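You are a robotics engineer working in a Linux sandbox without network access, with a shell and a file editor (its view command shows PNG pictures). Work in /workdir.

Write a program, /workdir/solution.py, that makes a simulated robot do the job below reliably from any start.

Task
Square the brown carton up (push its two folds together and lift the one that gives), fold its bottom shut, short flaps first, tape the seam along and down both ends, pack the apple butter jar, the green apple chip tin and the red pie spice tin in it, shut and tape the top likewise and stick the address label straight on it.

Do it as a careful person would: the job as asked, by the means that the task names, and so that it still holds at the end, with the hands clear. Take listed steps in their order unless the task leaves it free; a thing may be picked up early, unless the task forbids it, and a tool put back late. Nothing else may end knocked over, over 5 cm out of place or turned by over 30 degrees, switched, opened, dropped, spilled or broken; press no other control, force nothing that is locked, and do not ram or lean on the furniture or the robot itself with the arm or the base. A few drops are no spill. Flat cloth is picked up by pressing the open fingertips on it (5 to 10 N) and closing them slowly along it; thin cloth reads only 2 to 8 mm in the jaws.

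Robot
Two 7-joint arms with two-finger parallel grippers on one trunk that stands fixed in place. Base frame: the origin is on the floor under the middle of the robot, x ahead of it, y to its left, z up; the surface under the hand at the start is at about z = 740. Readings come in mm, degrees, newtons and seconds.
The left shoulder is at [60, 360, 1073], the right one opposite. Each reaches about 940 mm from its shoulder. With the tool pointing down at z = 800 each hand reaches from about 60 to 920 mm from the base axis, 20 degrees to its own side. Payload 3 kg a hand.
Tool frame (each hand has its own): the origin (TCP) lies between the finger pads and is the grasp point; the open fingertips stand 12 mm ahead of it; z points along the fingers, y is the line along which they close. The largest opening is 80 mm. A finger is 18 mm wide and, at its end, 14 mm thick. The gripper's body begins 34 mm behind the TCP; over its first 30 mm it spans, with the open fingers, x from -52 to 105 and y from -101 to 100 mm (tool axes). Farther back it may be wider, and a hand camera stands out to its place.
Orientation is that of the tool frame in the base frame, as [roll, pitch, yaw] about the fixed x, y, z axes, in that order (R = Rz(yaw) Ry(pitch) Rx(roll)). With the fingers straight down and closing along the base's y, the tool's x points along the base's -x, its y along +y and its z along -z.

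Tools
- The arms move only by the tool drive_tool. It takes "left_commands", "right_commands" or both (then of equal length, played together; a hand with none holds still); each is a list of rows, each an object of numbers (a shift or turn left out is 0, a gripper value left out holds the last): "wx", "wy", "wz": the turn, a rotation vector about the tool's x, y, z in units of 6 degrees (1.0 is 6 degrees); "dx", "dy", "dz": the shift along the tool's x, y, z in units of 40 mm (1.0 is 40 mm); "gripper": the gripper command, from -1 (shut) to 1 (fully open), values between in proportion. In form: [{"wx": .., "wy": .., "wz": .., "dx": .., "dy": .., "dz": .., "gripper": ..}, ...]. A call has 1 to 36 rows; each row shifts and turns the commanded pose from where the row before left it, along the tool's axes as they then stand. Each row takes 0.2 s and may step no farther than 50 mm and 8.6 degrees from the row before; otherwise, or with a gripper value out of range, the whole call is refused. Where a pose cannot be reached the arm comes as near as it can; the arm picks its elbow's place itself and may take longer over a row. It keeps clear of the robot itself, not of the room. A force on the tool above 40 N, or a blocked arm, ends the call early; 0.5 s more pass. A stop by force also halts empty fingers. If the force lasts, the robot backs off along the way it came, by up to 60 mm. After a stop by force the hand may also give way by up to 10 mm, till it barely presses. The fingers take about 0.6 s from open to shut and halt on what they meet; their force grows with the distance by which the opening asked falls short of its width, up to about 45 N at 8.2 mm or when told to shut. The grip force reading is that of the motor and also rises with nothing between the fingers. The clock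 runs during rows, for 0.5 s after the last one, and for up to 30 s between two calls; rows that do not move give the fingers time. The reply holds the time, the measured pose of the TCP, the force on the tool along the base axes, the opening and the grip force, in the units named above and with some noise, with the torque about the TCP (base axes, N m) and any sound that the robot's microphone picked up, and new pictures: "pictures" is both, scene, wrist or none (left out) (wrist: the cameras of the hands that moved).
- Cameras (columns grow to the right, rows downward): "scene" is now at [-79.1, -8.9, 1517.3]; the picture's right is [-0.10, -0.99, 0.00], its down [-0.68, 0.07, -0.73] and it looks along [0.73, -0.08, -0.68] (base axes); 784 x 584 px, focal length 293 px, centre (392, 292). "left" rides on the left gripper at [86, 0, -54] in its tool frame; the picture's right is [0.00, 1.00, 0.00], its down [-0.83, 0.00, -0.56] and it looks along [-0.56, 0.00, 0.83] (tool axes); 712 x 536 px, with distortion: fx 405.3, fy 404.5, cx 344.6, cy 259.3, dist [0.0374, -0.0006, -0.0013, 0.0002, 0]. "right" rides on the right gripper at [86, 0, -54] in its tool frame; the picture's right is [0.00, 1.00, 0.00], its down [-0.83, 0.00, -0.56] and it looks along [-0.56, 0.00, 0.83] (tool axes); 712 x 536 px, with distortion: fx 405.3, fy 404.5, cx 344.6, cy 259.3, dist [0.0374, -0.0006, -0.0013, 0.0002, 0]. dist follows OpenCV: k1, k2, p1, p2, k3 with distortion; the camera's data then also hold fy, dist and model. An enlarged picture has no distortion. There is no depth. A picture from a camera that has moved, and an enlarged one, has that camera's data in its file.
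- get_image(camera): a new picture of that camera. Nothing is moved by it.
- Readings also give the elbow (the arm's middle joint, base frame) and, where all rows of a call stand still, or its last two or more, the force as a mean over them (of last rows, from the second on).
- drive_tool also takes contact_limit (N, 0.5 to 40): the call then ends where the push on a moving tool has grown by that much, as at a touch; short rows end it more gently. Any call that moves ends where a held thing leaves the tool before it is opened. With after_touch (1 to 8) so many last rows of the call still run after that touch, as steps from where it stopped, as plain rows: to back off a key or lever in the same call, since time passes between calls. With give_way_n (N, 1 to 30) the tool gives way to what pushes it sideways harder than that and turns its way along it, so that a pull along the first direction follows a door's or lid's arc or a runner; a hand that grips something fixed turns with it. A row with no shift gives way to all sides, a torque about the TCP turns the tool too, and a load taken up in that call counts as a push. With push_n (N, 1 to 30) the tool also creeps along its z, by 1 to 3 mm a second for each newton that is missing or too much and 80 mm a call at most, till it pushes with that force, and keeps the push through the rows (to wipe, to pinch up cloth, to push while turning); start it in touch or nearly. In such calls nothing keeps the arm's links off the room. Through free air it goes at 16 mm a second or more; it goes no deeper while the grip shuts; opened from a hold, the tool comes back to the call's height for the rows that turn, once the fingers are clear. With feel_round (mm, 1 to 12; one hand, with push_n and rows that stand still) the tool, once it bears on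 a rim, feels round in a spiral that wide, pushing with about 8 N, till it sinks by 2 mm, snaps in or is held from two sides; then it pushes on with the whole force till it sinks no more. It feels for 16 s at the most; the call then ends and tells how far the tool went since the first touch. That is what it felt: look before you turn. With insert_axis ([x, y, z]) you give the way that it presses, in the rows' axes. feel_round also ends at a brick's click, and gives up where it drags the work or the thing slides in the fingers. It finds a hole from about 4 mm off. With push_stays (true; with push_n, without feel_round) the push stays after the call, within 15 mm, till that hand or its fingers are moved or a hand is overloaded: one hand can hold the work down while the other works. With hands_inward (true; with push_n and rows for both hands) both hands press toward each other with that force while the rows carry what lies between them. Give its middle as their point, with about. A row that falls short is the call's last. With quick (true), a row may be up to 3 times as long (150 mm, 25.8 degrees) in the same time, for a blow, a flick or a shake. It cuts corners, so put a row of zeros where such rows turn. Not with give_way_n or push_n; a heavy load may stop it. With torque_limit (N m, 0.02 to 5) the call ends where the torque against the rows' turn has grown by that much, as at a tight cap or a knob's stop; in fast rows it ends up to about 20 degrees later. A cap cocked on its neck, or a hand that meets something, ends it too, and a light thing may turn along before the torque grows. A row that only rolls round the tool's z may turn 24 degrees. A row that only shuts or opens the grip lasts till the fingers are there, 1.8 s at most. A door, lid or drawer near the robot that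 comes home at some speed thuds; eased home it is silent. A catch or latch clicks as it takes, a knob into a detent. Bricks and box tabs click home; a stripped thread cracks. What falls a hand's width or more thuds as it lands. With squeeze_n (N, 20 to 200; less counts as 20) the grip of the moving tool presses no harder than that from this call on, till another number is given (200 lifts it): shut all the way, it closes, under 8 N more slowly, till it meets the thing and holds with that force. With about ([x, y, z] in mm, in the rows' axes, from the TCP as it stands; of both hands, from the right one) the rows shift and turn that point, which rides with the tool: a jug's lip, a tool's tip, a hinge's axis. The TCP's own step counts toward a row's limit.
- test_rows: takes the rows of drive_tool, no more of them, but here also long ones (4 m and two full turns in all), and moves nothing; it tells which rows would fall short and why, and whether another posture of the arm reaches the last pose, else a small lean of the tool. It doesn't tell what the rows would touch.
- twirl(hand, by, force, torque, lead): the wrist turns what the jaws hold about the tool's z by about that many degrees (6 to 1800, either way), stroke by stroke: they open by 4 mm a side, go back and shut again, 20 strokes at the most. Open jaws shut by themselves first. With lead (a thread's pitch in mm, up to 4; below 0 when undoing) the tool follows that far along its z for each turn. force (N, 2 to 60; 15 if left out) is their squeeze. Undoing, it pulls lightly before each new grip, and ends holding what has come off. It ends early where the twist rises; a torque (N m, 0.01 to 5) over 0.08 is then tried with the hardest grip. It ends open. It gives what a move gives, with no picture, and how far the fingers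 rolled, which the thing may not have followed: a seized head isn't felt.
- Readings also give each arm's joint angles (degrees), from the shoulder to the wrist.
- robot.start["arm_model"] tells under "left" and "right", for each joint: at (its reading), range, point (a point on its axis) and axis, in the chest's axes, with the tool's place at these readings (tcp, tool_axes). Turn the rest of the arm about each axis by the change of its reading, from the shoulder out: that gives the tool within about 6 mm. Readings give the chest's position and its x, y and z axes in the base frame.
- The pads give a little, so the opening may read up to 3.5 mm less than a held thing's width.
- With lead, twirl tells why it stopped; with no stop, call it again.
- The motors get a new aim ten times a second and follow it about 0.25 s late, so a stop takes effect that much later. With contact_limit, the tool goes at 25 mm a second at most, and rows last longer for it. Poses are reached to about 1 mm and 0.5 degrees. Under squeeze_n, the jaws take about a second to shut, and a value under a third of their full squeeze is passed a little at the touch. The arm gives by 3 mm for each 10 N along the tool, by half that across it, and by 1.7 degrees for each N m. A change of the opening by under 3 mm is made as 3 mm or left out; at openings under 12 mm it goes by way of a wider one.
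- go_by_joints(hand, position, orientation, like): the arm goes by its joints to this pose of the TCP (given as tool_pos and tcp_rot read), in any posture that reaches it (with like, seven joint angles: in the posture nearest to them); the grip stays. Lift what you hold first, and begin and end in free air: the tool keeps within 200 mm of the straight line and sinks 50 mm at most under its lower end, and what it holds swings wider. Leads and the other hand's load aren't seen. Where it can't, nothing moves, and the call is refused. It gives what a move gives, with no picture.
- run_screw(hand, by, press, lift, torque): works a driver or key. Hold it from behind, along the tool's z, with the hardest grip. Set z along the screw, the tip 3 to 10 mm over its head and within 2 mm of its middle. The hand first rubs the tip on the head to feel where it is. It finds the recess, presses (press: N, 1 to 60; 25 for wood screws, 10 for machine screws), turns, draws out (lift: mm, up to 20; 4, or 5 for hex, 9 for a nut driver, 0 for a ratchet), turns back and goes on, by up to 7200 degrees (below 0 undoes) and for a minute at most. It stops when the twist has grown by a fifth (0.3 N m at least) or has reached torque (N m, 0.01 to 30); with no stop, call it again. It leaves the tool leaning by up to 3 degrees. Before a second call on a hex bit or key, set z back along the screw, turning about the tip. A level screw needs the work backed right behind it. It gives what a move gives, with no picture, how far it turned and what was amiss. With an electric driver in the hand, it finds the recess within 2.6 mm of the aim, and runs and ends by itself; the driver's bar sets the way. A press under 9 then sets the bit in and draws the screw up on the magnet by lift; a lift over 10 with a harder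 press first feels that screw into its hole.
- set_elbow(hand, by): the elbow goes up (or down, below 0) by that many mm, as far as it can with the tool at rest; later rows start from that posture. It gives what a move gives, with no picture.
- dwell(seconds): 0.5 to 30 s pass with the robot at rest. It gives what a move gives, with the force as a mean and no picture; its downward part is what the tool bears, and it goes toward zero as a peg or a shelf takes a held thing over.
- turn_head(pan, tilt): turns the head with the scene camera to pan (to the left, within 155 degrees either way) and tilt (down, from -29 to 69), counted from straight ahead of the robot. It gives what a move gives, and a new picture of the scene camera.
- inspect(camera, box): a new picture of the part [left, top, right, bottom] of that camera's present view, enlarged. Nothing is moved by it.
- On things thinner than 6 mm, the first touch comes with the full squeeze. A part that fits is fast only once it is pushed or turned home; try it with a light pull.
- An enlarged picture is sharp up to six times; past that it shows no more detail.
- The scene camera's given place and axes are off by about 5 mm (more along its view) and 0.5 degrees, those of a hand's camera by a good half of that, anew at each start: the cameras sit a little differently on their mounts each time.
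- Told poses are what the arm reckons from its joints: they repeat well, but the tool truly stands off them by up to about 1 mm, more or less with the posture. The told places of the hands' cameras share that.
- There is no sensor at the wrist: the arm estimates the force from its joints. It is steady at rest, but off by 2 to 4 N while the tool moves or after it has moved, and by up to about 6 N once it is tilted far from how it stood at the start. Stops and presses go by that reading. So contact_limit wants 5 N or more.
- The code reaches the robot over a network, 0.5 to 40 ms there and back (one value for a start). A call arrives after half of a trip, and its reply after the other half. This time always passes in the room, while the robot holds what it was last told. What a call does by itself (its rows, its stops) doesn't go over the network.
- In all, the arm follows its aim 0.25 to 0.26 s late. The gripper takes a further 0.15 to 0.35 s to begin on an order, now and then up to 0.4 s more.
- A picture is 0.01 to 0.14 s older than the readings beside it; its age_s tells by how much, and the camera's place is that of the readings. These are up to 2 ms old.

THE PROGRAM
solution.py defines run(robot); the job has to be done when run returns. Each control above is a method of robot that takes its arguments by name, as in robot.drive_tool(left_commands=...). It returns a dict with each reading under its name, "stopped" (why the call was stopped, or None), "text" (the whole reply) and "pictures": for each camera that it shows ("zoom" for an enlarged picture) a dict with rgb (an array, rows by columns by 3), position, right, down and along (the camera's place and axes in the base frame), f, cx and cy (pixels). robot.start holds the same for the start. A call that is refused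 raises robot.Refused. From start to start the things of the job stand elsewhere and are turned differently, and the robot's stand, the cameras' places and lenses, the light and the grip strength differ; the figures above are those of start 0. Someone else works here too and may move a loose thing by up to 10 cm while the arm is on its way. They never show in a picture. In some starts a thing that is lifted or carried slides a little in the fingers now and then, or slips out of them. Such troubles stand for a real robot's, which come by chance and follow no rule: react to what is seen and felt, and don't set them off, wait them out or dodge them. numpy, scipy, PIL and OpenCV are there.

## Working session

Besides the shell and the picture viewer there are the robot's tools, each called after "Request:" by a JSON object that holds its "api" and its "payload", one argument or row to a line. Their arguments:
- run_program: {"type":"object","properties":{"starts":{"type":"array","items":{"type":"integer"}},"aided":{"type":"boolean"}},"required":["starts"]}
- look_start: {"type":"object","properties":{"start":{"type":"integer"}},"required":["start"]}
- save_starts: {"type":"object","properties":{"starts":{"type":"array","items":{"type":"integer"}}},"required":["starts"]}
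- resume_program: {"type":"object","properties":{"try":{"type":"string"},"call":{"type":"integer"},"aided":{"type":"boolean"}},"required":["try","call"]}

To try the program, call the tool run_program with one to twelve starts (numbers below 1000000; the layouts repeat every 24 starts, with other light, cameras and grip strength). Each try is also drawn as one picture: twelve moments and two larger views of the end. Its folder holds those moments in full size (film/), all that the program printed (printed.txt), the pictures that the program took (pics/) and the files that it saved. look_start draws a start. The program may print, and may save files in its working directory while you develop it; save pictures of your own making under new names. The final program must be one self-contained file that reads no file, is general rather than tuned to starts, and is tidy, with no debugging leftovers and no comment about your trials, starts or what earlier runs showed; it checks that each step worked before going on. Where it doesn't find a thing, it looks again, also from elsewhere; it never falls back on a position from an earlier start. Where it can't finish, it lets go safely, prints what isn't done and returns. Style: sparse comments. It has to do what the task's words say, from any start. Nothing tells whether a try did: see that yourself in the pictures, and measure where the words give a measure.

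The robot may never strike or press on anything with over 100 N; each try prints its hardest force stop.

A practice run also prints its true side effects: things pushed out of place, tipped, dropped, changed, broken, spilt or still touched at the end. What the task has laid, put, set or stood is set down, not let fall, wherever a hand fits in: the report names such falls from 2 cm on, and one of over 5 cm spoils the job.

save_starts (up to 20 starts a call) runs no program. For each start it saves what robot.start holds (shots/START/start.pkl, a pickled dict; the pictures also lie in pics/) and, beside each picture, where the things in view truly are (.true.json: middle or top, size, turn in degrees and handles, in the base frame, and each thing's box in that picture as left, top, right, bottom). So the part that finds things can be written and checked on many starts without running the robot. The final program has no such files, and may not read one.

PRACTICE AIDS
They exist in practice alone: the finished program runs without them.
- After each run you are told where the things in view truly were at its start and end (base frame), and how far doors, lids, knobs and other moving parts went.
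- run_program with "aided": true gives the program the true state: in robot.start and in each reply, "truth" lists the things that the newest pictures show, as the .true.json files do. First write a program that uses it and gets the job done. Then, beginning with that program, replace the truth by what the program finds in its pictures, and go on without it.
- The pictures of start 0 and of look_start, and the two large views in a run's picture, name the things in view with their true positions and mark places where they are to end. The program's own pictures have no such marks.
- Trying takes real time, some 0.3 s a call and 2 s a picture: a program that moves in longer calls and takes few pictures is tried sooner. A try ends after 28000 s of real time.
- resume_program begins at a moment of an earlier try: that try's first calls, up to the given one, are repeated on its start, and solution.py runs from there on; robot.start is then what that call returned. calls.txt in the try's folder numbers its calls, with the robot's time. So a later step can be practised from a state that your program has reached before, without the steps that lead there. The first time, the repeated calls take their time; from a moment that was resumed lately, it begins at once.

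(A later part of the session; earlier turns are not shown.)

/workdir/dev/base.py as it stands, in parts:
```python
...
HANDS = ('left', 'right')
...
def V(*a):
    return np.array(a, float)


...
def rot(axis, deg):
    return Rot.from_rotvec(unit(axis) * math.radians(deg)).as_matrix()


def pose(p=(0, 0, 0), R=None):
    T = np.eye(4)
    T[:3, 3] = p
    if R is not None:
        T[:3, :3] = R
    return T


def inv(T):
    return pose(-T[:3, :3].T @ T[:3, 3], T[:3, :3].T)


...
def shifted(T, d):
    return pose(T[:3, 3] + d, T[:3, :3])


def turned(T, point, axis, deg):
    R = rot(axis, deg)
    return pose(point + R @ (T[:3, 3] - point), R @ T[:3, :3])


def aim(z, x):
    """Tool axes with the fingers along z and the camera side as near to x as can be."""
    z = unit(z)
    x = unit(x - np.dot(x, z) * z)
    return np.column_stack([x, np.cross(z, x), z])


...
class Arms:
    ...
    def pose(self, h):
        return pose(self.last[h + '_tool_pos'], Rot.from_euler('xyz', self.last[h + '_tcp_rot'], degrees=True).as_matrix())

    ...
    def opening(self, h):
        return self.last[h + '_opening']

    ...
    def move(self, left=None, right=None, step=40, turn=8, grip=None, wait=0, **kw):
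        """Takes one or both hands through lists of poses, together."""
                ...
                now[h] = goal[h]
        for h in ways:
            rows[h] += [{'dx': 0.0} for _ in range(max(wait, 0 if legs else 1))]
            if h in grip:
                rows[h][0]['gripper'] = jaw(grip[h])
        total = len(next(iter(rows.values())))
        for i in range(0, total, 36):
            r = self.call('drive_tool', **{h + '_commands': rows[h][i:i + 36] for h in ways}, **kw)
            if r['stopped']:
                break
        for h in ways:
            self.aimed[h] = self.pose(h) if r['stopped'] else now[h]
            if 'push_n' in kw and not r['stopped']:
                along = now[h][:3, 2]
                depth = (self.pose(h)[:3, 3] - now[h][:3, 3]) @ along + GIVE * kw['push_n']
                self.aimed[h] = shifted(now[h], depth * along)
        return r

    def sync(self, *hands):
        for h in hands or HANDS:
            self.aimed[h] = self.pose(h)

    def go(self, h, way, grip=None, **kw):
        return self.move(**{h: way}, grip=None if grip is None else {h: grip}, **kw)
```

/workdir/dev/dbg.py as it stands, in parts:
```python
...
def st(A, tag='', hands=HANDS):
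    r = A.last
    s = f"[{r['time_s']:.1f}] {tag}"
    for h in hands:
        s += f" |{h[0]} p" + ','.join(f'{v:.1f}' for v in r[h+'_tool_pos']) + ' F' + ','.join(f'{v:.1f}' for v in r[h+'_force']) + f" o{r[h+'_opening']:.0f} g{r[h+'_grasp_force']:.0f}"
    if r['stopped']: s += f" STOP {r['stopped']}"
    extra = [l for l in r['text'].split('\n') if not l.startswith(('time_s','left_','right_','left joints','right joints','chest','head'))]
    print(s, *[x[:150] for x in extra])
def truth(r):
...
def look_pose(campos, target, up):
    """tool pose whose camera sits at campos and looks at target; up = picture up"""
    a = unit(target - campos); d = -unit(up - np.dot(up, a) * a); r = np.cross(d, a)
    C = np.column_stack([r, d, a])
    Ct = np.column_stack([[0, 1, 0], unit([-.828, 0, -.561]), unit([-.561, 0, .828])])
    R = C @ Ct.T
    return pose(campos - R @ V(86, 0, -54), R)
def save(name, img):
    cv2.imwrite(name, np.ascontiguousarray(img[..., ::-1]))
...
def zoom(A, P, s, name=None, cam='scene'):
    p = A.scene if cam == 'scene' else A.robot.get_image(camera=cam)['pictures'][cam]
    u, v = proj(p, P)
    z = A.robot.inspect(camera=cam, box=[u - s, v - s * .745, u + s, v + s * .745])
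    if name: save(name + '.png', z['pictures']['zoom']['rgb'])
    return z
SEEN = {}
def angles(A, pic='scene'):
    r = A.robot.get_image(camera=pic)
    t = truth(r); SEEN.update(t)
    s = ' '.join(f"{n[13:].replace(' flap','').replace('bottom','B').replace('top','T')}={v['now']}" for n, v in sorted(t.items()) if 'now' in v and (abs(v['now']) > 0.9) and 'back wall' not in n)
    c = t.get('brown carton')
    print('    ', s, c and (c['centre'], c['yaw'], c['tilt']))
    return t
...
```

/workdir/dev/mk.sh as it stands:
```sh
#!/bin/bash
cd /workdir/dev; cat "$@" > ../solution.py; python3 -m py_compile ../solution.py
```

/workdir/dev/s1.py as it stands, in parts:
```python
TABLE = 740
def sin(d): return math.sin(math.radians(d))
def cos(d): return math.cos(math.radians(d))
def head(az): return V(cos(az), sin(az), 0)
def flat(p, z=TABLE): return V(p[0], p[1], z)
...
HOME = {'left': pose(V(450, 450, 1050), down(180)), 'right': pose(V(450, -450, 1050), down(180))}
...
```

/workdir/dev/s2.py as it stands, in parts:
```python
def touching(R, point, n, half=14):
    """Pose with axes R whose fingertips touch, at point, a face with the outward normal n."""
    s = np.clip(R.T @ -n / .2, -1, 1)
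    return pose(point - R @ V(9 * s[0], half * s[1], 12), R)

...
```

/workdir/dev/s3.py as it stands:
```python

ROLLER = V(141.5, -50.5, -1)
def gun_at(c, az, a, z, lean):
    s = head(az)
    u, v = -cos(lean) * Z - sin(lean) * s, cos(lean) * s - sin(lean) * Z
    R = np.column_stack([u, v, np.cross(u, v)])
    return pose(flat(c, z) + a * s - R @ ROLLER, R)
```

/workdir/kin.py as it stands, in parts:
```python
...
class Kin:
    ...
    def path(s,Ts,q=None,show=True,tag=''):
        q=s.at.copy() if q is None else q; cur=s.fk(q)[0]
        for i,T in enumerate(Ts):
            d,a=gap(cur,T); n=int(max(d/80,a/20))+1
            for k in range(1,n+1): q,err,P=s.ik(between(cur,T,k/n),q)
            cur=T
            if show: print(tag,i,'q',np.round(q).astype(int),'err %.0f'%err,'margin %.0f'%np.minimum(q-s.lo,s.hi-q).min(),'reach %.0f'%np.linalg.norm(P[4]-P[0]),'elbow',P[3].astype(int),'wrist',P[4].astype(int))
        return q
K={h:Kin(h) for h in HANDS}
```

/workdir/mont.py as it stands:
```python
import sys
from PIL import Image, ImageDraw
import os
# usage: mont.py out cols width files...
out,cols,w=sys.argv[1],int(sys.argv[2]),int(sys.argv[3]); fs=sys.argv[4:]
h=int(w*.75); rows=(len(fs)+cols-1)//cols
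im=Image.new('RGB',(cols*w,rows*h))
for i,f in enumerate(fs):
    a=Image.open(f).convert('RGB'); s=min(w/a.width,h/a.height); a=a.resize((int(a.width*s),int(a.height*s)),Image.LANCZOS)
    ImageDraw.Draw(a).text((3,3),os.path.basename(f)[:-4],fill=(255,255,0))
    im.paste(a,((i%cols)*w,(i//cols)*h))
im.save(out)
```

View /workdir/v/m.png

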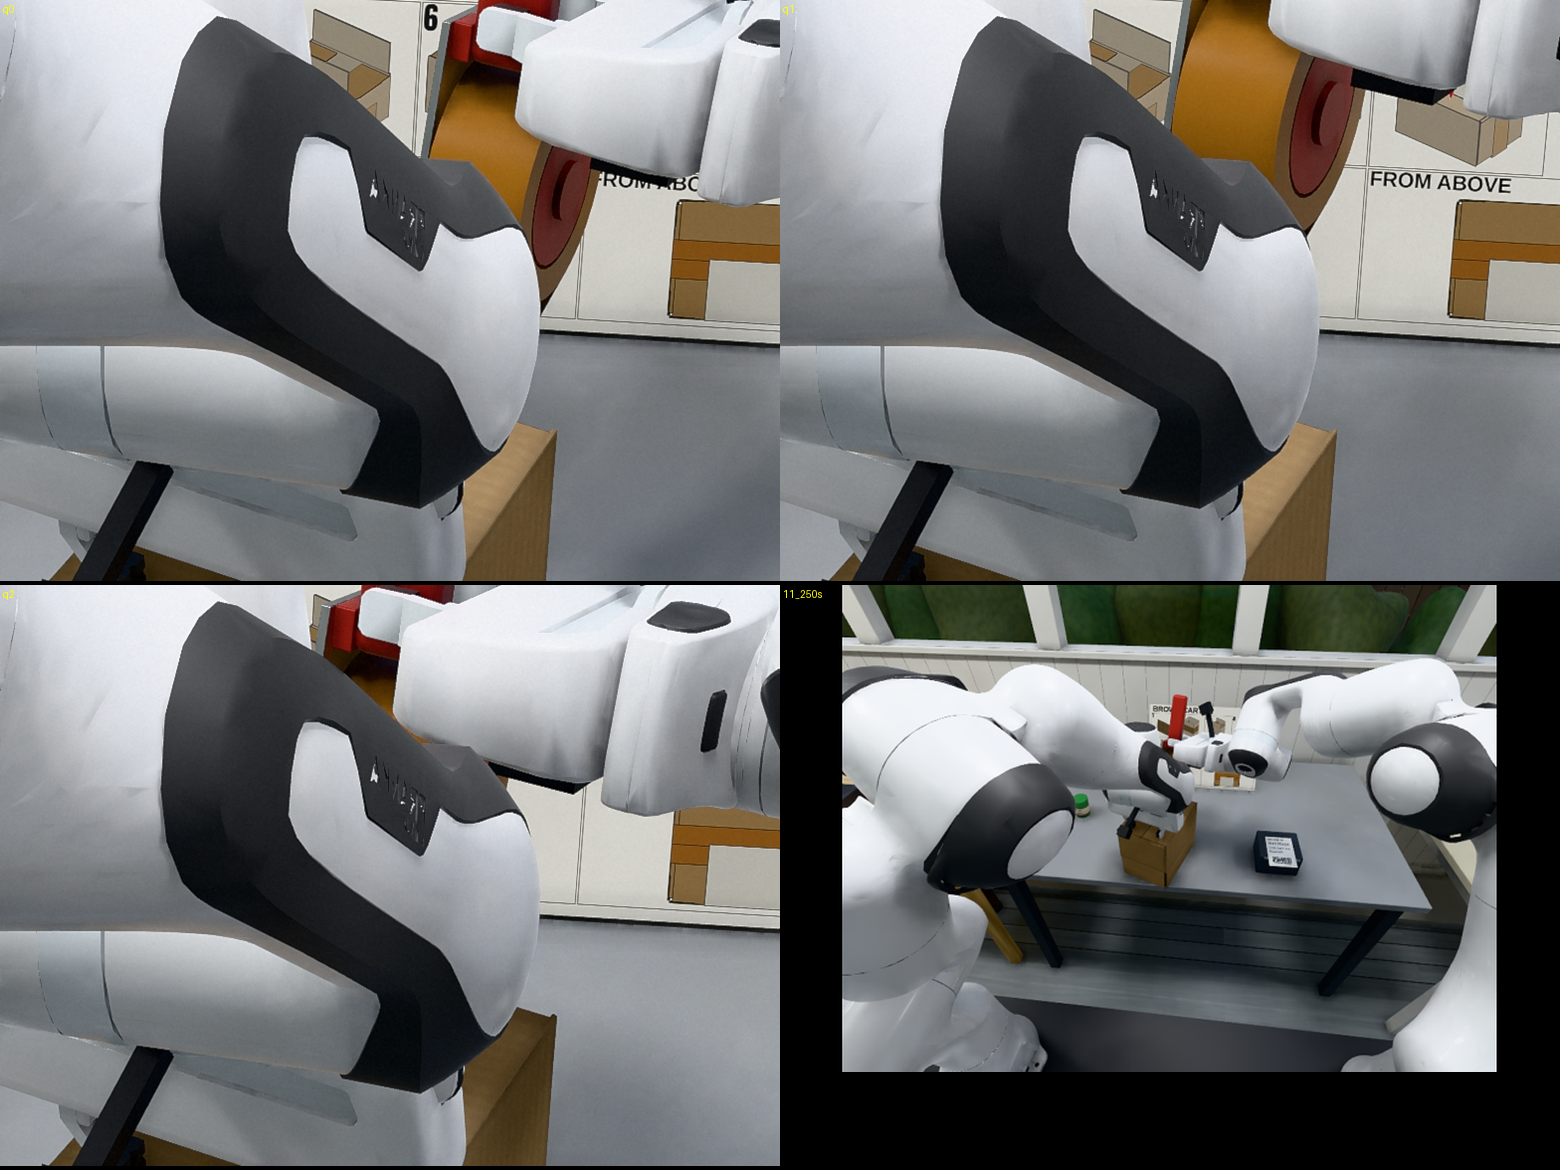

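```bash
cd /workdir; python3 - <<'E'
s=open('dev/dbg.py').read()
s=s.replace("""    extra = [l for l in r['text'].split('\\n') if not l.startswith(('time_s','left_','right_','left joints','right joints','chest','head'))]""","""    extra = [l for l in r['text'].split('\\n') if not l.startswith(('time_s','left_','right_','left joints','right joints','chest','head','stops so far','stopped in'))]""")
s+='''
def peek(A, h, campos, target, name, up=Z):
    A.go(h, look_pose(campos, target, up), wait=2)
    p = A.robot.get_image(camera=h)['pictures'][h]; save(name + '.png', p['rgb']); return p
'''
open('dev/dbg.py','w').write(s)
E
cat > dev/r.py <<'E'
def run(robot):
    A = Arms(robot)
    A.scene = robot.get_image(camera='scene')['pictures']['scene']
    c, az, H = V(608.7, 111.6, 740), -20, 913
    top = H + 1.75
    s, b = head(az), head(az + 90)
    GR = pose(V(-41, -17, 3.6), aim(-Z, -X))
    def P(a, z, l=15): return gun_at(c, az, a, z, l) @ GR
    A.aimed['right'] = P(20, top + 10)
    A.aimed['left'] = shifted(A.aimed['left'], -5.5 * Z)
    def gun(tag):
        st(A, tag); print('   tq', A.last['right_torque']); t = angles(A).get('red tape gun'); G = A.pose('right') @ inv(GR)
        print('   gun', t and V(*t['centre']) - G[:3, 3])
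    L = A.aimed['left']
    A.go('left', shifted(L, 25 * Z), step=8, wait=2); gun('left off')
    R = aim(-sin(45) * b - cos(45) * Z, b)
    def side(z): return touching(R, flat(c, top + z) + 48 * b - 10 * s, Z, 0)
    A.go('left', [shifted(L, 40 * Z + 60 * b - 20 * s), shifted(L, 60 * Z + 160 * b - 20 * s), shifted(side(60), 110 * b)], grip=60)
    zoom(A, flat(c, 930), 70, 'q0')
    save('q1.png', robot.get_image(camera='left')['pictures']['left']['rgb'])
    A.go('left', [side(25)]); A.go('left', side(-4), step=8, wait=2); gun('side hold')
    A.go('right', P(-100, top + 10), step=10, wait=2); gun('end')
    A.go('right', [P(-103.75 - 9 * sin(x), top + 10 * cos(x), 15 - x * 85 / 90) for x in np.linspace(0, 90, 7)], step=12, turn=5, wait=2); gun('corner')
    zoom(A, flat(c, 930) - 100 * s, 70, 'q2')
    A.go('right', P(-112.5, top - 50, -70), step=8, wait=2); gun('down')
    zoom(A, flat(c, 930) - 100 * s, 70, 'q3')
    for l in (-60, -50, -40, -30):
        A.go('right', P(-113.5, top - 50, l), turn=3, wait=2); st(A, f'lean {l}'); print('   tq', A.last['right_torque'])
    zoom(A, flat(c, 930) - 100 * s, 70, 'q4')
E
cd dev && ./mk.sh base.py dbg.py s1.py s2.py s3.py r.py
```

```text
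(no output)
```

Request:
{"api": "resume_program", "payload": {
  "try": "025_start3",
  "call": 147,
  "aided": true
}}

```text
start 3: the program ran to its end; ended at 277 s after 22 calls; force stops 0; side effects: parcel back bottom is still touched; parcel gun is still touched; picture: runs/026_start3/film.png
truly, at the start (base frame, mm): brown carton middle [680.0, 110.0, 742.0], turned -90.0 degrees; apple butter jar middle [656.0, 328.0, 773.0], turned -22.0 degrees; brown carton inside top [635.0, 110.0, 813.0], turned -90.0 degrees; green apple chip tin middle [789.0, 412.0, 775.0], turned -95.0 degrees; red pie spice tin middle [800.0, 318.0, 767.0], turned -48.0 degrees; address label middle [600.0, -240.0, 815.0], turned -90.0 degrees; label feeder middle [626.0, -240.0, 777.0], turned -90.0 degrees; brown carton right bottom flap middle [598.0, -60.0, 744.0], turned to -0.0 degrees (shut 90.0, open 0.0); brown carton back bottom flap middle [594.0, -30.0, 751.0], turned to 0.0 degrees (shut 90.0, open 0.0); brown carton right wall middle [680.0, -60.0, 744.0], turned to 2.0 degrees (shut 90.0, open 0.0); brown carton back wall middle [680.0, -30.0, 751.0], turned to 178.0 degrees (shut 90.0, open 0.0); brown carton right top flap middle [762.0, -60.0, 744.0], turned to -0.0 degrees (shut 90.0, open 0.0); brown carton back top flap middle [766.0, -30.0, 751.0], turned to 0.0 degrees (shut 90.0, open 0.0); red tape gun middle [729.0, -376.0, 769.0], turned 10.0 degrees; brown carton front bottom flap middle [594.0, 110.0, 742.0], turned to 0.0 degrees (shut 90.0, open 0.0); brown carton left bottom flap middle [598.0, 140.0, 748.0], turned to 0.0 degrees (shut 90.0, open 0.0)
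truly, at the end (base frame, mm): brown carton middle [585.0, 44.0, 861.0], turned -20.0 degrees; apple butter jar middle [700.0, 559.0, 773.0], turned -22.0 degrees; brown carton inside top [610.0, 111.0, 906.0], turned -20.0 degrees; green apple chip tin middle [789.0, 412.0, 775.0], turned -95.0 degrees; address label middle [600.0, -240.0, 815.0], turned -90.0 degrees; brown carton back bottom flap middle [622.0, 145.0, 912.0], turned to 90.3 degrees (shut 90.0, open 0.0); red tape gun middle [483.0, 157.0, 1016.0], turned -20.0 degrees; brown carton back wall middle [635.0, 179.0, 861.0], turned to 90.0 degrees (shut 90.0, open 0.0); brown carton front bottom flap middle [597.0, 77.0, 912.0], turned to 90.3 degrees (shut 90.0, open 0.0); brown carton left wall middle [514.0, 147.0, 861.0], turned to 90.0 degrees (shut 90.0, open 0.0); brown carton right wall middle [705.0, 76.0, 861.0], turned to 90.0 degrees (shut 90.0, open 0.0); brown carton back top flap middle [634.0, 179.0, 775.0], turned to 0.4 degrees (shut 90.0, open 0.0); brown carton left top flap middle [514.0, 147.0, 779.0], turned to 0.0 degrees (shut 90.0, open 0.0); brown carton right top flap middle [705.0, 76.0, 779.0], turned to -0.0 degrees (shut 90.0, open 0.0); brown carton front top flap middle [585.0, 44.0, 775.0], turned to 0.8 degrees (shut 90.0, open 0.0); label feeder middle [626.0, -240.0, 777.0], turned -90.0 degrees
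truly, parts that move: brown carton right bottom flap turns from 90 (shut) to 0 (open) degrees: -0 at the start, -0 to 90 on the way, 90 at the end; brown carton back bottom flap turns from 90 (shut) to 0 (open) degrees: 0 at the start, 0 to 90.3 on the way, 90.3 at the end; brown carton right wall turns from 90 (shut) to 0 (open) degrees: 2 at the start, 2 to 90 on the way, 90 at the end; brown carton back wall turns from 90 (shut) to 0 (open) degrees: 178 at the start, 90 to 178 on the way, 90 at the end; brown carton right top flap turns from 90 (shut) to 0 (open) degrees: -0 at the start, -0 to -0 on the way, -0 at the end; brown carton back top flap turns from 90 (shut) to 0 (open) degrees: 0 at the start, 0 to 0.4 on the way, 0.4 at the end; brown carton front bottom flap turns from 90 (shut) to 0 (open) degrees: 0 at the start, 0 to 90.3 on the way, 90.3 at the end; brown carton left bottom flap turns from 90 (shut) to 0 (open) degrees: 0 at the start, 0 to 90 on the way, 90 at the end
[251.6] left off |l p539.8,137.9,945.0 F-0.1,0.0,-1.4 o70 g0 |r p700.0,73.7,1092.7 F1.8,-1.9,0.8 o22 g30
   tq [0.18, 0.8, 0.25]
     back B=90.3 front B=90.3 left B=90.0 left wall=90.0 right wall=90.0 ([584.0, 44.0, 861.0], -20.0, 90)
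   gun [ 0.1  0.7 -1.6]
[258.6] side hold |l p616.7,161.7,929.0 F-1.3,-0.6,12.1 o60 g0 |r p699.9,73.5,1092.9 F1.5,-0.4,-0.7 o22 g30
   tq [0.09, 0.65, 0.15]
     back B=90.3 front B=90.3 left B=90.0 left wall=89.9 right B=90.0 right wall=89.9 ([584.0, 44.0, 861.0], -20.0, 90)
   gun [ 0.2  0.9 -1.8]
[261.9] end |l p616.7,161.8,929.0 F-1.4,-0.4,12.3 o60 g0 |r p587.1,114.6,1091.6 F2.7,-0.8,-4.7 o22 g30 heard: rip, rip
   tq [0.0, 0.4, 0.23]
     back B=90.3 front B=90.3 left B=90.0 left wall=89.9 right B=90.0 right wall=89.9 ([584.0, 44.0, 861.0], -20.0, 90)
   gun [-0.4  1.1 -1.5]
   !! text: right hand out of reach, approached as far as the arm can: row 25 (row 25: joint 5 at its end (1 is at the shoulder); short by 8.0 mm and 2.0 degrees)
[268.1] corner |l p617.1,161.9,929.1 F-1.5,-0.6,12.1 o60 g0 |r p359.1,197.5,1024.2 F-0.7,-1.8,-3.9 o22 g30 right hand out of reach, approached as far as the arm can: row 25 (row 25: joint 5 at its end (1 is at the shoulder); short by 8.0 mm and 2.0 degrees)
   tq [0.02, 0.5, 0.08]
     back B=90.3 front B=90.3 left B=90.0 left wall=90.0 right B=90.0 right wall=89.9 ([585.0, 44.0, 861.0], -20.0, 90)
   gun [ 1.   0.2 -1. ]
[270.5] down |l p617.0,162.0,929.1 F-0.6,-0.6,11.4 o60 g0 |r p355.6,198.7,973.6 F0.3,-1.2,-4.9 o22 g30 heard: rip
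   tq [0.01, 0.47, 0.16]
     back B=90.3 front B=90.3 left B=90.0 left wall=90.0 right B=90.0 right wall=90.0 ([585.0, 44.0, 861.0], -20.0, 90)
   gun [ 1.5 -0.  -0.3]
[272.3] lean -60 |l p617.0,162.0,929.1 F-0.8,-0.6,11.4 o60 g0 |r p374.5,192.1,998.5 F0.7,-1.0,-5.3 o22 g30
   tq [0.03, 0.53, 0.04]
[274.0] lean -50 |l p617.0,162.0,929.1 F-0.7,-0.5,11.4 o60 g0 |r p397.9,184.1,1019.8 F0.7,-2.0,-4.2 o22 g30
   tq [-0.09, 0.54, 0.1]
[275.7] lean -40 |l p617.0,162.1,929.1 F-0.8,-0.5,11.4 o60 g0 |r p424.2,173.8,1035.4 F1.6,-2.2,-6.2 o22 g30 heard: snap
   tq [0.13, 0.57, 0.26]
[277.4] lean -30 |l p617.0,162.0,929.1 F0.0,-0.7,11.0 o60 g0 |r p451.1,164.3,1047.4 F-4.9,-0.6,-0.6 o22 g29
   tq [0.15, 1.07, -0.05]
```

```bash
cd /workdir; python3 mont.py v/m.png 3 600 runs/026_start3/q{0,1,2,3,4}.png runs/026_start3/film/$(ls runs/026_start3/film | tail -1); tail -3 runs/026_start3/calls.txt
```

```text
167 275.7 s drive_tool
168 277.4 s drive_tool
169 277.4 s inspect
```

View /workdir/v/m.png

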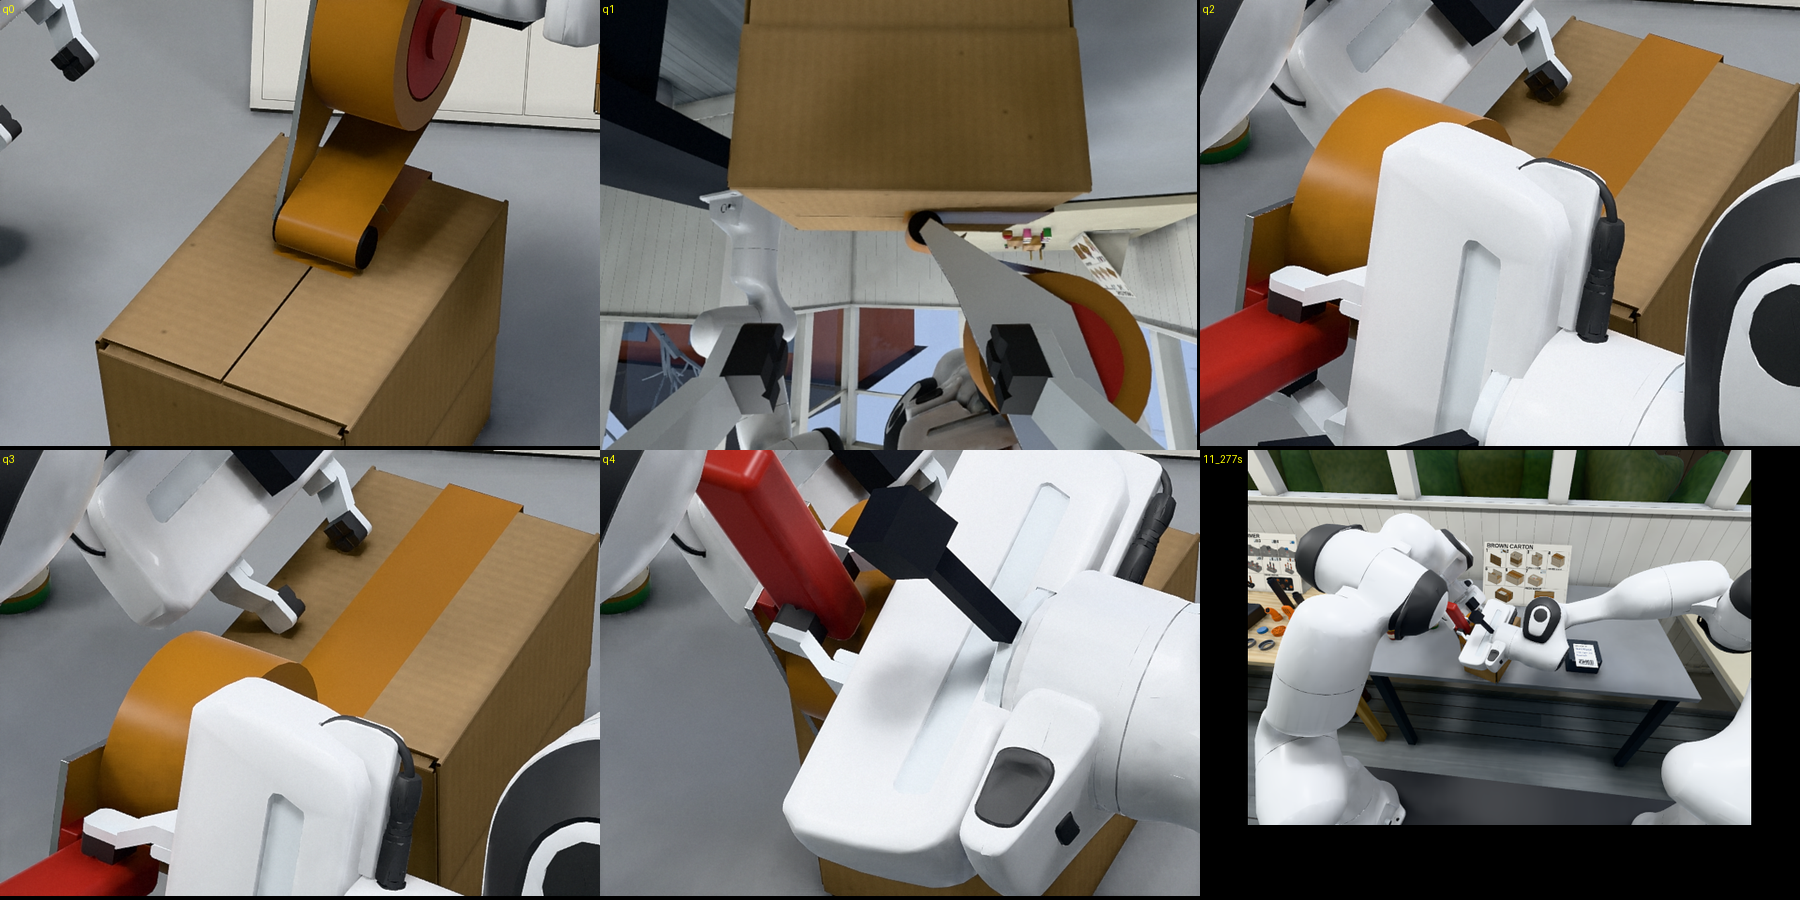

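```bash
cd /workdir; cat > dev/r.py <<'E'
def run(robot):
    A = Arms(robot)
    A.scene = robot.get_image(camera='scene')['pictures']['scene']
    c, az, H = V(608.7, 111.6, 740), -20, 913
    top = H + 1.75
    s, b = head(az), head(az + 90)
    GR = pose(V(-41, -17, 3.6), aim(-Z, -X))
    def P(a, z, l=15): return gun_at(c, az, a, z, l) @ GR
    A.aimed['right'] = P(-113.5, top - 50, -30)
    A.aimed['left'] = shifted(A.aimed['left'], -4 * Z)
    A.go('right', [P(-135, top - 45, -32), P(-135, top + 40, -15)], step=15, turn=4); st(A, 'off')
    L = A.aimed['left']
    A.go('left', [shifted(L, 30 * Z), shifted(L, 80 * Z + 80 * b), HOME['left']])
    T = pose(V(729, -376, 769), rot(Z, 10)) @ GR
    A.go('right', [P(-60, top + 90, 5), shifted(T, 300 * Z)], step=30, turn=6)
    A.go('right', shifted(T, 20 * Z), step=25, wait=2); st(A, 'above'); print(angles(A, 'right').get('red tape gun'))
    A.go('right', shifted(T, 1 * Z), step=5, wait=2); st(A, 'down')
    A.move(grip={'right': 50}, wait=1)
    A.go('right', [shifted(T, 100 * Z), HOME['right']]); angles(A)
    zoom(A, flat(c, 880), 70, 'q0')
    p = peek(A, 'left', flat(c, 1060) + 215 * s, flat(c, 880) + 100 * s, 'q1', s)
    A.move(HOME['left'])
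    print(SEEN['red tape gun'], sorted(SEEN))
E
cd dev && ./mk.sh base.py dbg.py s1.py s2.py s3.py r.py
```

```text
(no output)
```

Request:
{"api": "resume_program", "payload": {
  "try": "026_start3",
  "call": 169,
  "aided": true
}}

```text
start 3: the program ran to its end; ended at 311 s after 14 calls; force stops 1, the hardest at 67 N; side effects: none; picture: runs/027_start3/film.png
truly, at the start (base frame, mm): brown carton middle [680.0, 110.0, 742.0], turned -90.0 degrees; apple butter jar middle [656.0, 328.0, 773.0], turned -22.0 degrees; brown carton inside top [635.0, 110.0, 813.0], turned -90.0 degrees; green apple chip tin middle [789.0, 412.0, 775.0], turned -95.0 degrees; red pie spice tin middle [800.0, 318.0, 767.0], turned -48.0 degrees; address label middle [600.0, -240.0, 815.0], turned -90.0 degrees; label feeder middle [626.0, -240.0, 777.0], turned -90.0 degrees; brown carton right bottom flap middle [598.0, -60.0, 744.0], turned to -0.0 degrees (shut 90.0, open 0.0); brown carton back bottom flap middle [594.0, -30.0, 751.0], turned to 0.0 degrees (shut 90.0, open 0.0); brown carton right wall middle [680.0, -60.0, 744.0], turned to 2.0 degrees (shut 90.0, open 0.0); brown carton back wall middle [680.0, -30.0, 751.0], turned to 178.0 degrees (shut 90.0, open 0.0); brown carton right top flap middle [762.0, -60.0, 744.0], turned to -0.0 degrees (shut 90.0, open 0.0); brown carton back top flap middle [766.0, -30.0, 751.0], turned to 0.0 degrees (shut 90.0, open 0.0); red tape gun middle [729.0, -376.0, 769.0], turned 10.0 degrees; brown carton front bottom flap middle [594.0, 110.0, 742.0], turned to 0.0 degrees (shut 90.0, open 0.0); brown carton left bottom flap middle [598.0, 140.0, 748.0], turned to 0.0 degrees (shut 90.0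, open 0.0)
truly, at the end (base frame, mm): brown carton middle [585.0, 44.0, 861.0], turned -20.0 degrees; apple butter jar middle [700.0, 559.0, 773.0], turned -22.0 degrees; brown carton inside top [609.0, 112.0, 906.0], turned -20.0 degrees; green apple chip tin middle [789.0, 412.0, 775.0], turned -95.0 degrees; red pie spice tin middle [800.0, 509.0, 767.0], turned -49.0 degrees; address label middle [600.0, -240.0, 815.0], turned -90.0 degrees; label feeder middle [626.0, -240.0, 777.0], turned -90.0 degrees; red tape gun middle [732.0, -375.0, 769.0], turned 10.0 degrees
truly, parts that move: brown carton right bottom flap turns from 90 (shut) to 0 (open) degrees: -0 at the start, -0 to 90 on the way, 90 at the end; brown carton back bottom flap turns from 90 (shut) to 0 (open) degrees: 0 at the start, 0 to 90.3 on the way, 90.3 at the end; brown carton right wall turns from 90 (shut) to 0 (open) degrees: 2 at the start, 2 to 90 on the way, 90 at the end; brown carton back wall turns from 90 (shut) to 0 (open) degrees: 178 at the start, 90 to 178 on the way, 90 at the end; brown carton right top flap turns from 90 (shut) to 0 (open) degrees: -0 at the start, -0 to -0 on the way, -0 at the end; brown carton back top flap turns from 90 (shut) to 0 (open) degrees: 0 at the start, 0 to 0.4 on the way, 0.4 at the end; brown carton front bottom flap turns from 90 (shut) to 0 (open) degrees: 0 at the start, 0 to 90.3 on the way, 90.3 at the end; brown carton left bottom flap turns from 90 (shut) to 0 (open) degrees: 0 at the start, 0 to 90 on the way, 90 at the end
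[280.0] off |l p617.1,162.3,929.1 F-0.3,-0.5,11.0 o60 g0 |r p485.4,151.3,1143.6 F-0.2,-2.1,-4.5 o22 g30 the left forearm leant on something, up to 5 N
   !! stopped: stopped in row 14 (right hand): the force on the tool passed its limit at 67 N (the readings are from after the stop); the commanded pose is now the measured on
[295.5] above |l p451.0,450.0,1052.6 F-0.7,1.8,0.4 o60 g0 |r p684.2,-396.4,772.7 F-1.7,-4.4,0.4 o22 g30 STOP stopped in row 14 (right hand): the force on the tool passed its limit at 67 N (the readings are from after the stop); the commanded pose is now the measured one
     back B=90.3 front B=90.3 left B=90.0 left wall=90.0 ([585.0, 44.0, 861.0], -20.0, 90)
{'name': 'red tape gun', 'centre': [725.0, -371.0, 771.0], 'size': [307.0, 125.0, 58.0], 'yaw': 10.0, 'tilt': 2, 'foot_top_z': [738.0, 803.0], 'handles': [[636.0, -405.0, 769.0]]}
[296.9] down |l p451.0,449.7,1052.7 F-0.8,1.0,-0.2 o60 g0 |r p691.5,-399.5,773.5 F-1.1,-2.2,-1.3 o22 g30
     back B=90.3 front B=90.3 left B=90.0 left wall=90.0 ([585.0, 44.0, 861.0], -20.0, 90)
   !! text: left hand out of reach, approached as far as the arm can: row 18 (row 18: joint 7 at its end (1 is at the shoulder); short by 7.0 mm and 2.0 degrees)
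{'name': 'red tape gun', 'centre': [732.0, -375.0, 769.0], 'size': [307.0, 125.0, 58.0], 'yaw': 10.0, 'tilt': 0, 'foot_top_z': [740.0, 798.0], 'handles': [[643.0, -408.0, 769.0]]} ['address label', 'apple butter jar', 'brown carton', 'brown carton back bottom flap', 'brown carton back top flap', 'brown carton back wall', 'brown carton front bottom flap', 'brown carton inside', 'brown carton left bottom flap', 'brown carton left top flap', 'brown carton left wall', 'green apple chip tin', 'label feeder', 'red pie spice tin', 'red tape gun']
```

```bash
cd /workdir; python3 mont.py v/m.png 2 750 runs/027_start3/q{0,1}.png; tail -3 runs/027_start3/calls.txt
```

```text
181 305.8 s drive_tool
182 305.8 s get_image
183 311.3 s drive_tool
```

View /workdir/v/m.png

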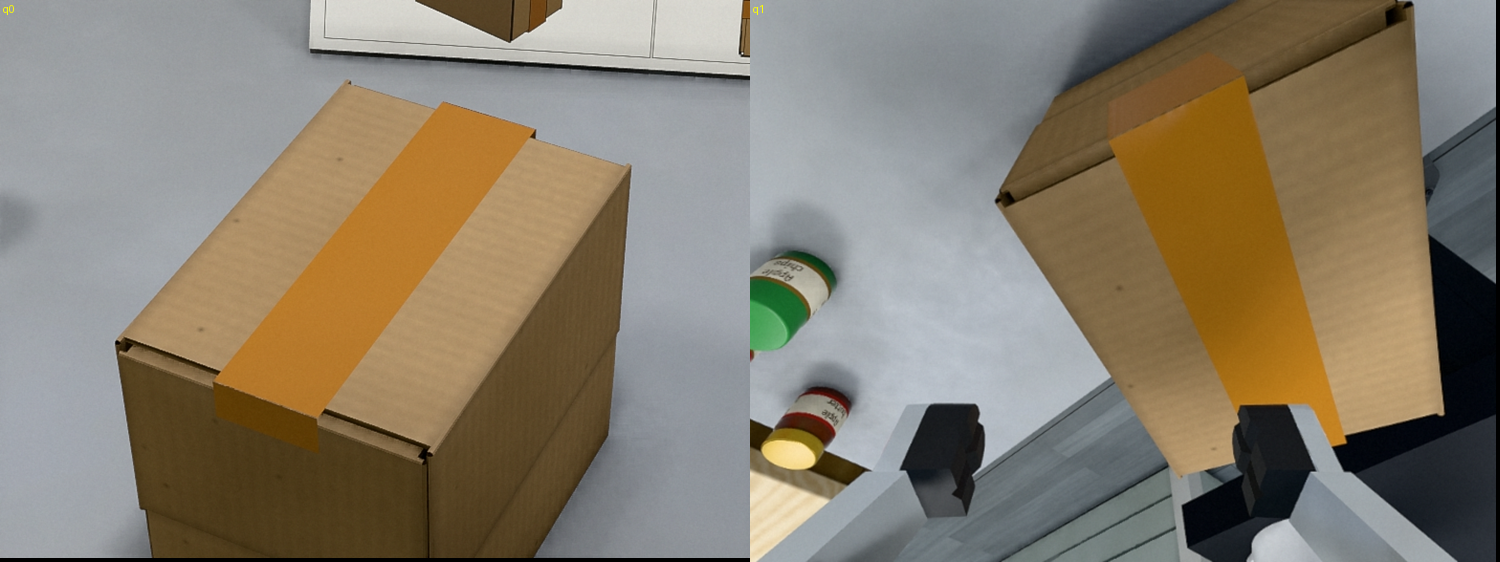

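```bash
cd /workdir; python3 - <<'E'
s=open('dev/base.py').read()
s=s.replace("""            if r['stopped']:
                break
        for h in ways:
            self.aimed[h] = self.pose(h) if r['stopped'] else now[h]
            if 'push_n' in kw and not r['stopped']:""","""            short = 'out of reach' in r['text']
            if r['stopped'] or short:
                break
        for h in ways:
            self.aimed[h] = self.pose(h) if r['stopped'] or short else now[h]
            if 'push_n' in kw and not r['stopped']:""")
open('dev/base.py','w').write(s)
E
cat >> dev/s3.py <<'E'

def flip_pose(c, az, s, phi, lift, tilt, off, to=None):
    b = head(az + 90)
    R = aim(-s * cos(tilt) * b - sin(tilt) * Z, Z)
    edge = 9 * np.sign(tilt)
    T = pose(flat(c, 833 + edge) + s * (73.5 + off) * b - R @ V(edge, 0, 12), R)
    return shifted(turned(T, flat(c, 827.4), b, -phi), lift * Z)
FLIP = [(0, 0, 25), (0, 50, 25), (20, 90, 18), (45, 110, 10), (70, 115, 0), (90, 115, 0), (110, 115, 0), (135, 110, -15), (160, 90, -28), (180, 50, -40), (180, 0, -40)]
E
python3 - <<'E'
import sys; sys.path.insert(0,'dev')
from kin import *
exec(open('dev/s1.py').read()); exec(open('dev/s3.py').read())
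print(K['left'].lo,K['left'].hi)
for c,az in ((V(609,112,0),-20),(V(609,112,0),-8)):
  for h,s in (('left',1),('right',-1)):
    Ts=[HOME[h],shifted(flip_pose(c,az,s,0,0,25,60),100*Z)]+[flip_pose(c,az,s,*f,0) for f in FLIP[::2]]+[HOME[h]]
    print(h,c,az); K[h].path(Ts)
E
```

```text
[-164.  -99. -164.    6. -164.  -33. -209.] [164.  99. 164. 174. 164. 179. 119.]
left [609. 112.   0.] -20
 0 q [ -1 -25 -12 147  -6  58  -8] err 0 margin 27 reach 363 elbow [   0  375 1393] wrist [ 362  437 1256]
 1 q [ 0 38 -8 93 58 94 41] err 0 margin 61 reach 603 elbow [ 317  370 1273] wrist [ 659  421 1086]
 2 q [ 4 45 -5 97 62 84 35] err 0 margin 54 reach 591 elbow [ 340  347 1239] wrist [645 359 991]
 3 q [ -1  35  -2 104  68  88  18] err 0 margin 64 reach 565 elbow [ 308  365 1285] wrist [ 623  381 1051]
 4 q [ -9  44   5  95  69 104 -30] err 0 margin 55 reach 596 elbow [ 335  394 1245] wrist [ 651  407 1012]
 5 q [-11  44   8  95  67 102 -70] err 0 margin 55 reach 597 elbow [ 335  402 1242] wrist [ 651  407 1008]
 6 q [  -6   40    7   92   47   90 -115] err 0 margin 59 reach 608 elbow [ 326  376 1261] wrist [ 667  360 1068]
 7 q [  -3   39    8  103   48   65 -138] err 0 margin 60 reach 568 elbow [ 323  362 1265] wrist [ 623  324 1014]
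 8 q [-16 -24   3 147   1  57 -14] err 0 margin 27 reach 362 elbow [   7  340 1394] wrist [ 364  428 1256]
right [609. 112.   0.] -20
 0 q [ -4 -25  -9 147  -5  57  -9] err 0 margin 27 reach 363 elbow [   1 -369 1394] wrist [ 363 -435 1256]
 1 q [ 18  15  10 130 115  42  34] err 0 margin 44 reach 448 elbow [ 206 -298 1358] wrist [ 458 -157 1092]
 2 q [ 19  34  13 117 124  40  22] err 0 margin 40 reach 510 elbow [ 284 -264 1289] wrist [ 495 -103 1000]
 3 q [ 15  23  17 123 134  42  -1] err 0 margin 30 reach 481 elbow [ 242 -285 1333] wrist [ 471 -111 1065]
 4 q [  7  27  20 125 129  64 -54] err 0 margin 35 reach 472 elbow [ 266 -305 1320] wrist [ 481 -152 1028]
 5 q [  1  29  26 125 128  62 -96] err 0 margin 36 reach 474 elbow [ 275 -318 1314] wrist [ 483 -153 1025]
 6 q [  13   25   18  119  101   40 -119] err 0 margin 55 reach 503 elbow [ 254 -289 1325] wrist [ 498 -115 1071]
 7 q [  21   34   16  113  110   22 -143] err 0 margin 54 reach 527 elbow [ 280 -252 1288] wrist [ 489  -59 1018]
 8 q [-19 -25   6 147   3  57 -15] err 0 margin 27 reach 362 elbow [   9 -333 1394] wrist [ 365 -426 1256]
left [609. 112.   0.] -8
 0 q [ -1 -25 -12 147  -6  58  -8] err 0 margin 27 reach 363 elbow [   0  375 1393] wrist [ 362  437 1256]
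 1 q [  1  28  -9 110  65  84  40] err 0 margin 64 reach 540 elbow [ 279  368 1314] wrist [ 595  424 1087]
 2 q [  4  38  -5 110  72  76  33] err 0 margin 61 reach 541 elbow [ 318  347 1271] wrist [595 360 993]
 3 q [  0  27  -3 117  78  80  16] err 0 margin 57 reach 511 elbow [ 278  362 1316] wrist [ 570  378 1054]
 4 q [ -7  35   2 110  78  97 -36] err 0 margin 64 reach 540 elbow [ 307  387 1283] wrist [ 595  409 1016]
 5 q [ -8  36   4 110  78  96 -76] err 0 margin 63 reach 541 elbow [ 309  391 1281] wrist [ 595  409 1013]
 6 q [  -2   32    2  106   58   82 -117] err 0 margin 67 reach 557 elbow [ 296  365 1297] wrist [ 616  365 1069]
 7 q [   2   33    3  113   61   58 -140] err 0 margin 61 reach 526 elbow [ 302  348 1291] wrist [ 581  321 1016]
 8 q [-13 -24   0 147   0  57 -13] err 0 margin 27 reach 362 elbow [   5  347 1394] wrist [ 364  430 1256]
right [609. 112.   0.] -8
 0 q [ -4 -25  -9 147  -5  57  -9] err 0 margin 27 reach 363 elbow [   1 -369 1394] wrist [ 363 -435 1256]
 1 q [ 14  20   8 123  96  50  41] err 0 margin 51 reach 482 elbow [ 236 -305 1342] wrist [ 508 -184 1086]
 2 q [ 16  37  12 112 103  46  32] err 0 margin 61 reach 531 elbow [ 300 -272 1276] wrist [ 529 -123  994]
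 3 q [ 13  26  16 119 113  48  10] err 0 margin 51 reach 501 elbow [ 260 -292 1321] wrist [ 506 -133 1059]
 4 q [  8  31  16 118 112  69 -44] err 0 margin 52 reach 505 elbow [ 285 -307 1303] wrist [ 525 -171 1023]
 5 q [  7  32  17 118 112  69 -85] err 0 margin 52 reach 505 elbow [ 288 -308 1300] wrist [ 526 -171 1020]
 6 q [  17   29    9  112   86   53 -113] err 0 margin 62 reach 531 elbow [ 270 -282 1309] wrist [ 541 -136 1065]
 7 q [  23   36    9  111   91   32 -133] err 0 margin 63 reach 537 elbow [ 285 -250 1282] wrist [ 516  -85 1011]
 8 q [-10 -24  -3 147  -2  57 -12] err 0 margin 27 reach 362 elbow [   4 -355 1394] wrist [ 363 -432 1256]
```

```bash
cd /workdir; cat >> dev/s3.py <<'E'

def flip(A, c, az):
    def both(f, off): return [[flip_pose(c, az, s, *x, off) for x in f] for s in (1, -1)]
    A.move(*both([(0, 120, 25)], 70), grip={'left': 70, 'right': 70})
    A.move(*both([(0, 0, 25)], 12), step=25)
    A.move(*both([(0, 0, 25)], -3.5), step=5, wait=2); st(A, 'squeezed'); angles(A)
    A.move(*both(FLIP[1:6], -3.5), step=15, turn=6); st(A, 'half'); angles(A); zoom(A, flat(c, 930), 110, 'q0')
    A.move(*both(FLIP[6:-1] + [(180, 8, -40)], -3.5), step=15, turn=6); st(A, 'over'); angles(A)
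    A.move(*both([(180, -1, -40)], -3.5), step=4, wait=1); st(A, 'down'); angles(A)
    A.move(*both([(180, -1, -40)], 8), step=5)
    A.move(*both([(180, 40, -40), (180, 150, -45)], 60))

def spread(A, c, az, H=844):
    def arc(s, th, r=48, off=0, up=0):
        i = -s * head(az + 90)
        d, n = sin(th) * i + cos(th) * Z, cos(th) * i - sin(th) * Z
        R = aim(sin(20) * i - cos(20) * Z, -i)
        return touching(R, flat(c, H + up) - 72 * i + r * d + (1.75 + off) * n, n, 0)
    A.move(*[[arc(s, 0, 48, -30, 120), arc(s, 0, 48, 16, 50)] for s in (1, -1)], grip={'left': 60, 'right': 60})
    A.move(*[[arc(s, 0, 48, 16)] + [arc(s, x) for x in np.linspace(-10, -100, 7)] for s in (1, -1)], step=10, wait=2); st(A, 'spread'); angles(A)
    A.move(*[[arc(s, -70, 48), arc(s, -45, 48, 5), arc(s, -45, 48, 5, 100), HOME[h]] for h, s in zip(HANDS, (1, -1))], step=30); angles(A)

def pack(A, p, height, c, az, a, tilt, back):
    s = head(az)
    def hand(q, z, toward): return pose(flat(q, z), aim(-cos(tilt) * Z - sin(tilt) * toward, toward))
    toward = s if back else -s
    T = hand(p, TABLE + height - 6, toward)
    z = 847 - 37 * cos(tilt) + 22 * sin(tilt)
    U = hand(c + a * s, z, toward)
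    A.go('left', [shifted(T, 130 * Z), shifted(T, 40 * Z)], grip=80)
    A.go('left', T, step=15)
    A.move(grip={'left': 0}, wait=2)
    A.go('left', shifted(T, 190 * Z), step=25, wait=3); st(A, 'lifted', ['left']); w = A.opening('left')
    A.go('left', [shifted(U, 180 * Z), shifted(U, 60 * Z)], step=25)
    A.go('left', shifted(U, -3 * Z), step=8, wait=2); st(A, f'in want {z:.0f}', ['left']); t = angles(A)
    A.move(grip={'left': w + 12}, wait=2)
    A.go('left', shifted(U, 180 * Z), step=25)
E
cat > dev/r.py <<'E'
def run(robot):
    A = Arms(robot)
    A.scene = robot.get_image(camera='scene')['pictures']['scene']
    c, az = V(609, 111.8, 740), -20
    flip(A, c, az)
    t = angles(A); print(t.get('brown carton inside'))
    if abs(t['brown carton']['centre'][2] - 795) > 6: return
    c = flat(t['brown carton inside']['centre'])
    spread(A, c, az)
    t = angles(A); c = flat(t['brown carton inside']['centre'])
    zoom(A, flat(c, 830), 80, 'q1')
E
cd dev && ./mk.sh base.py dbg.py s1.py s2.py s3.py r.py
```

```text
(no output)
```

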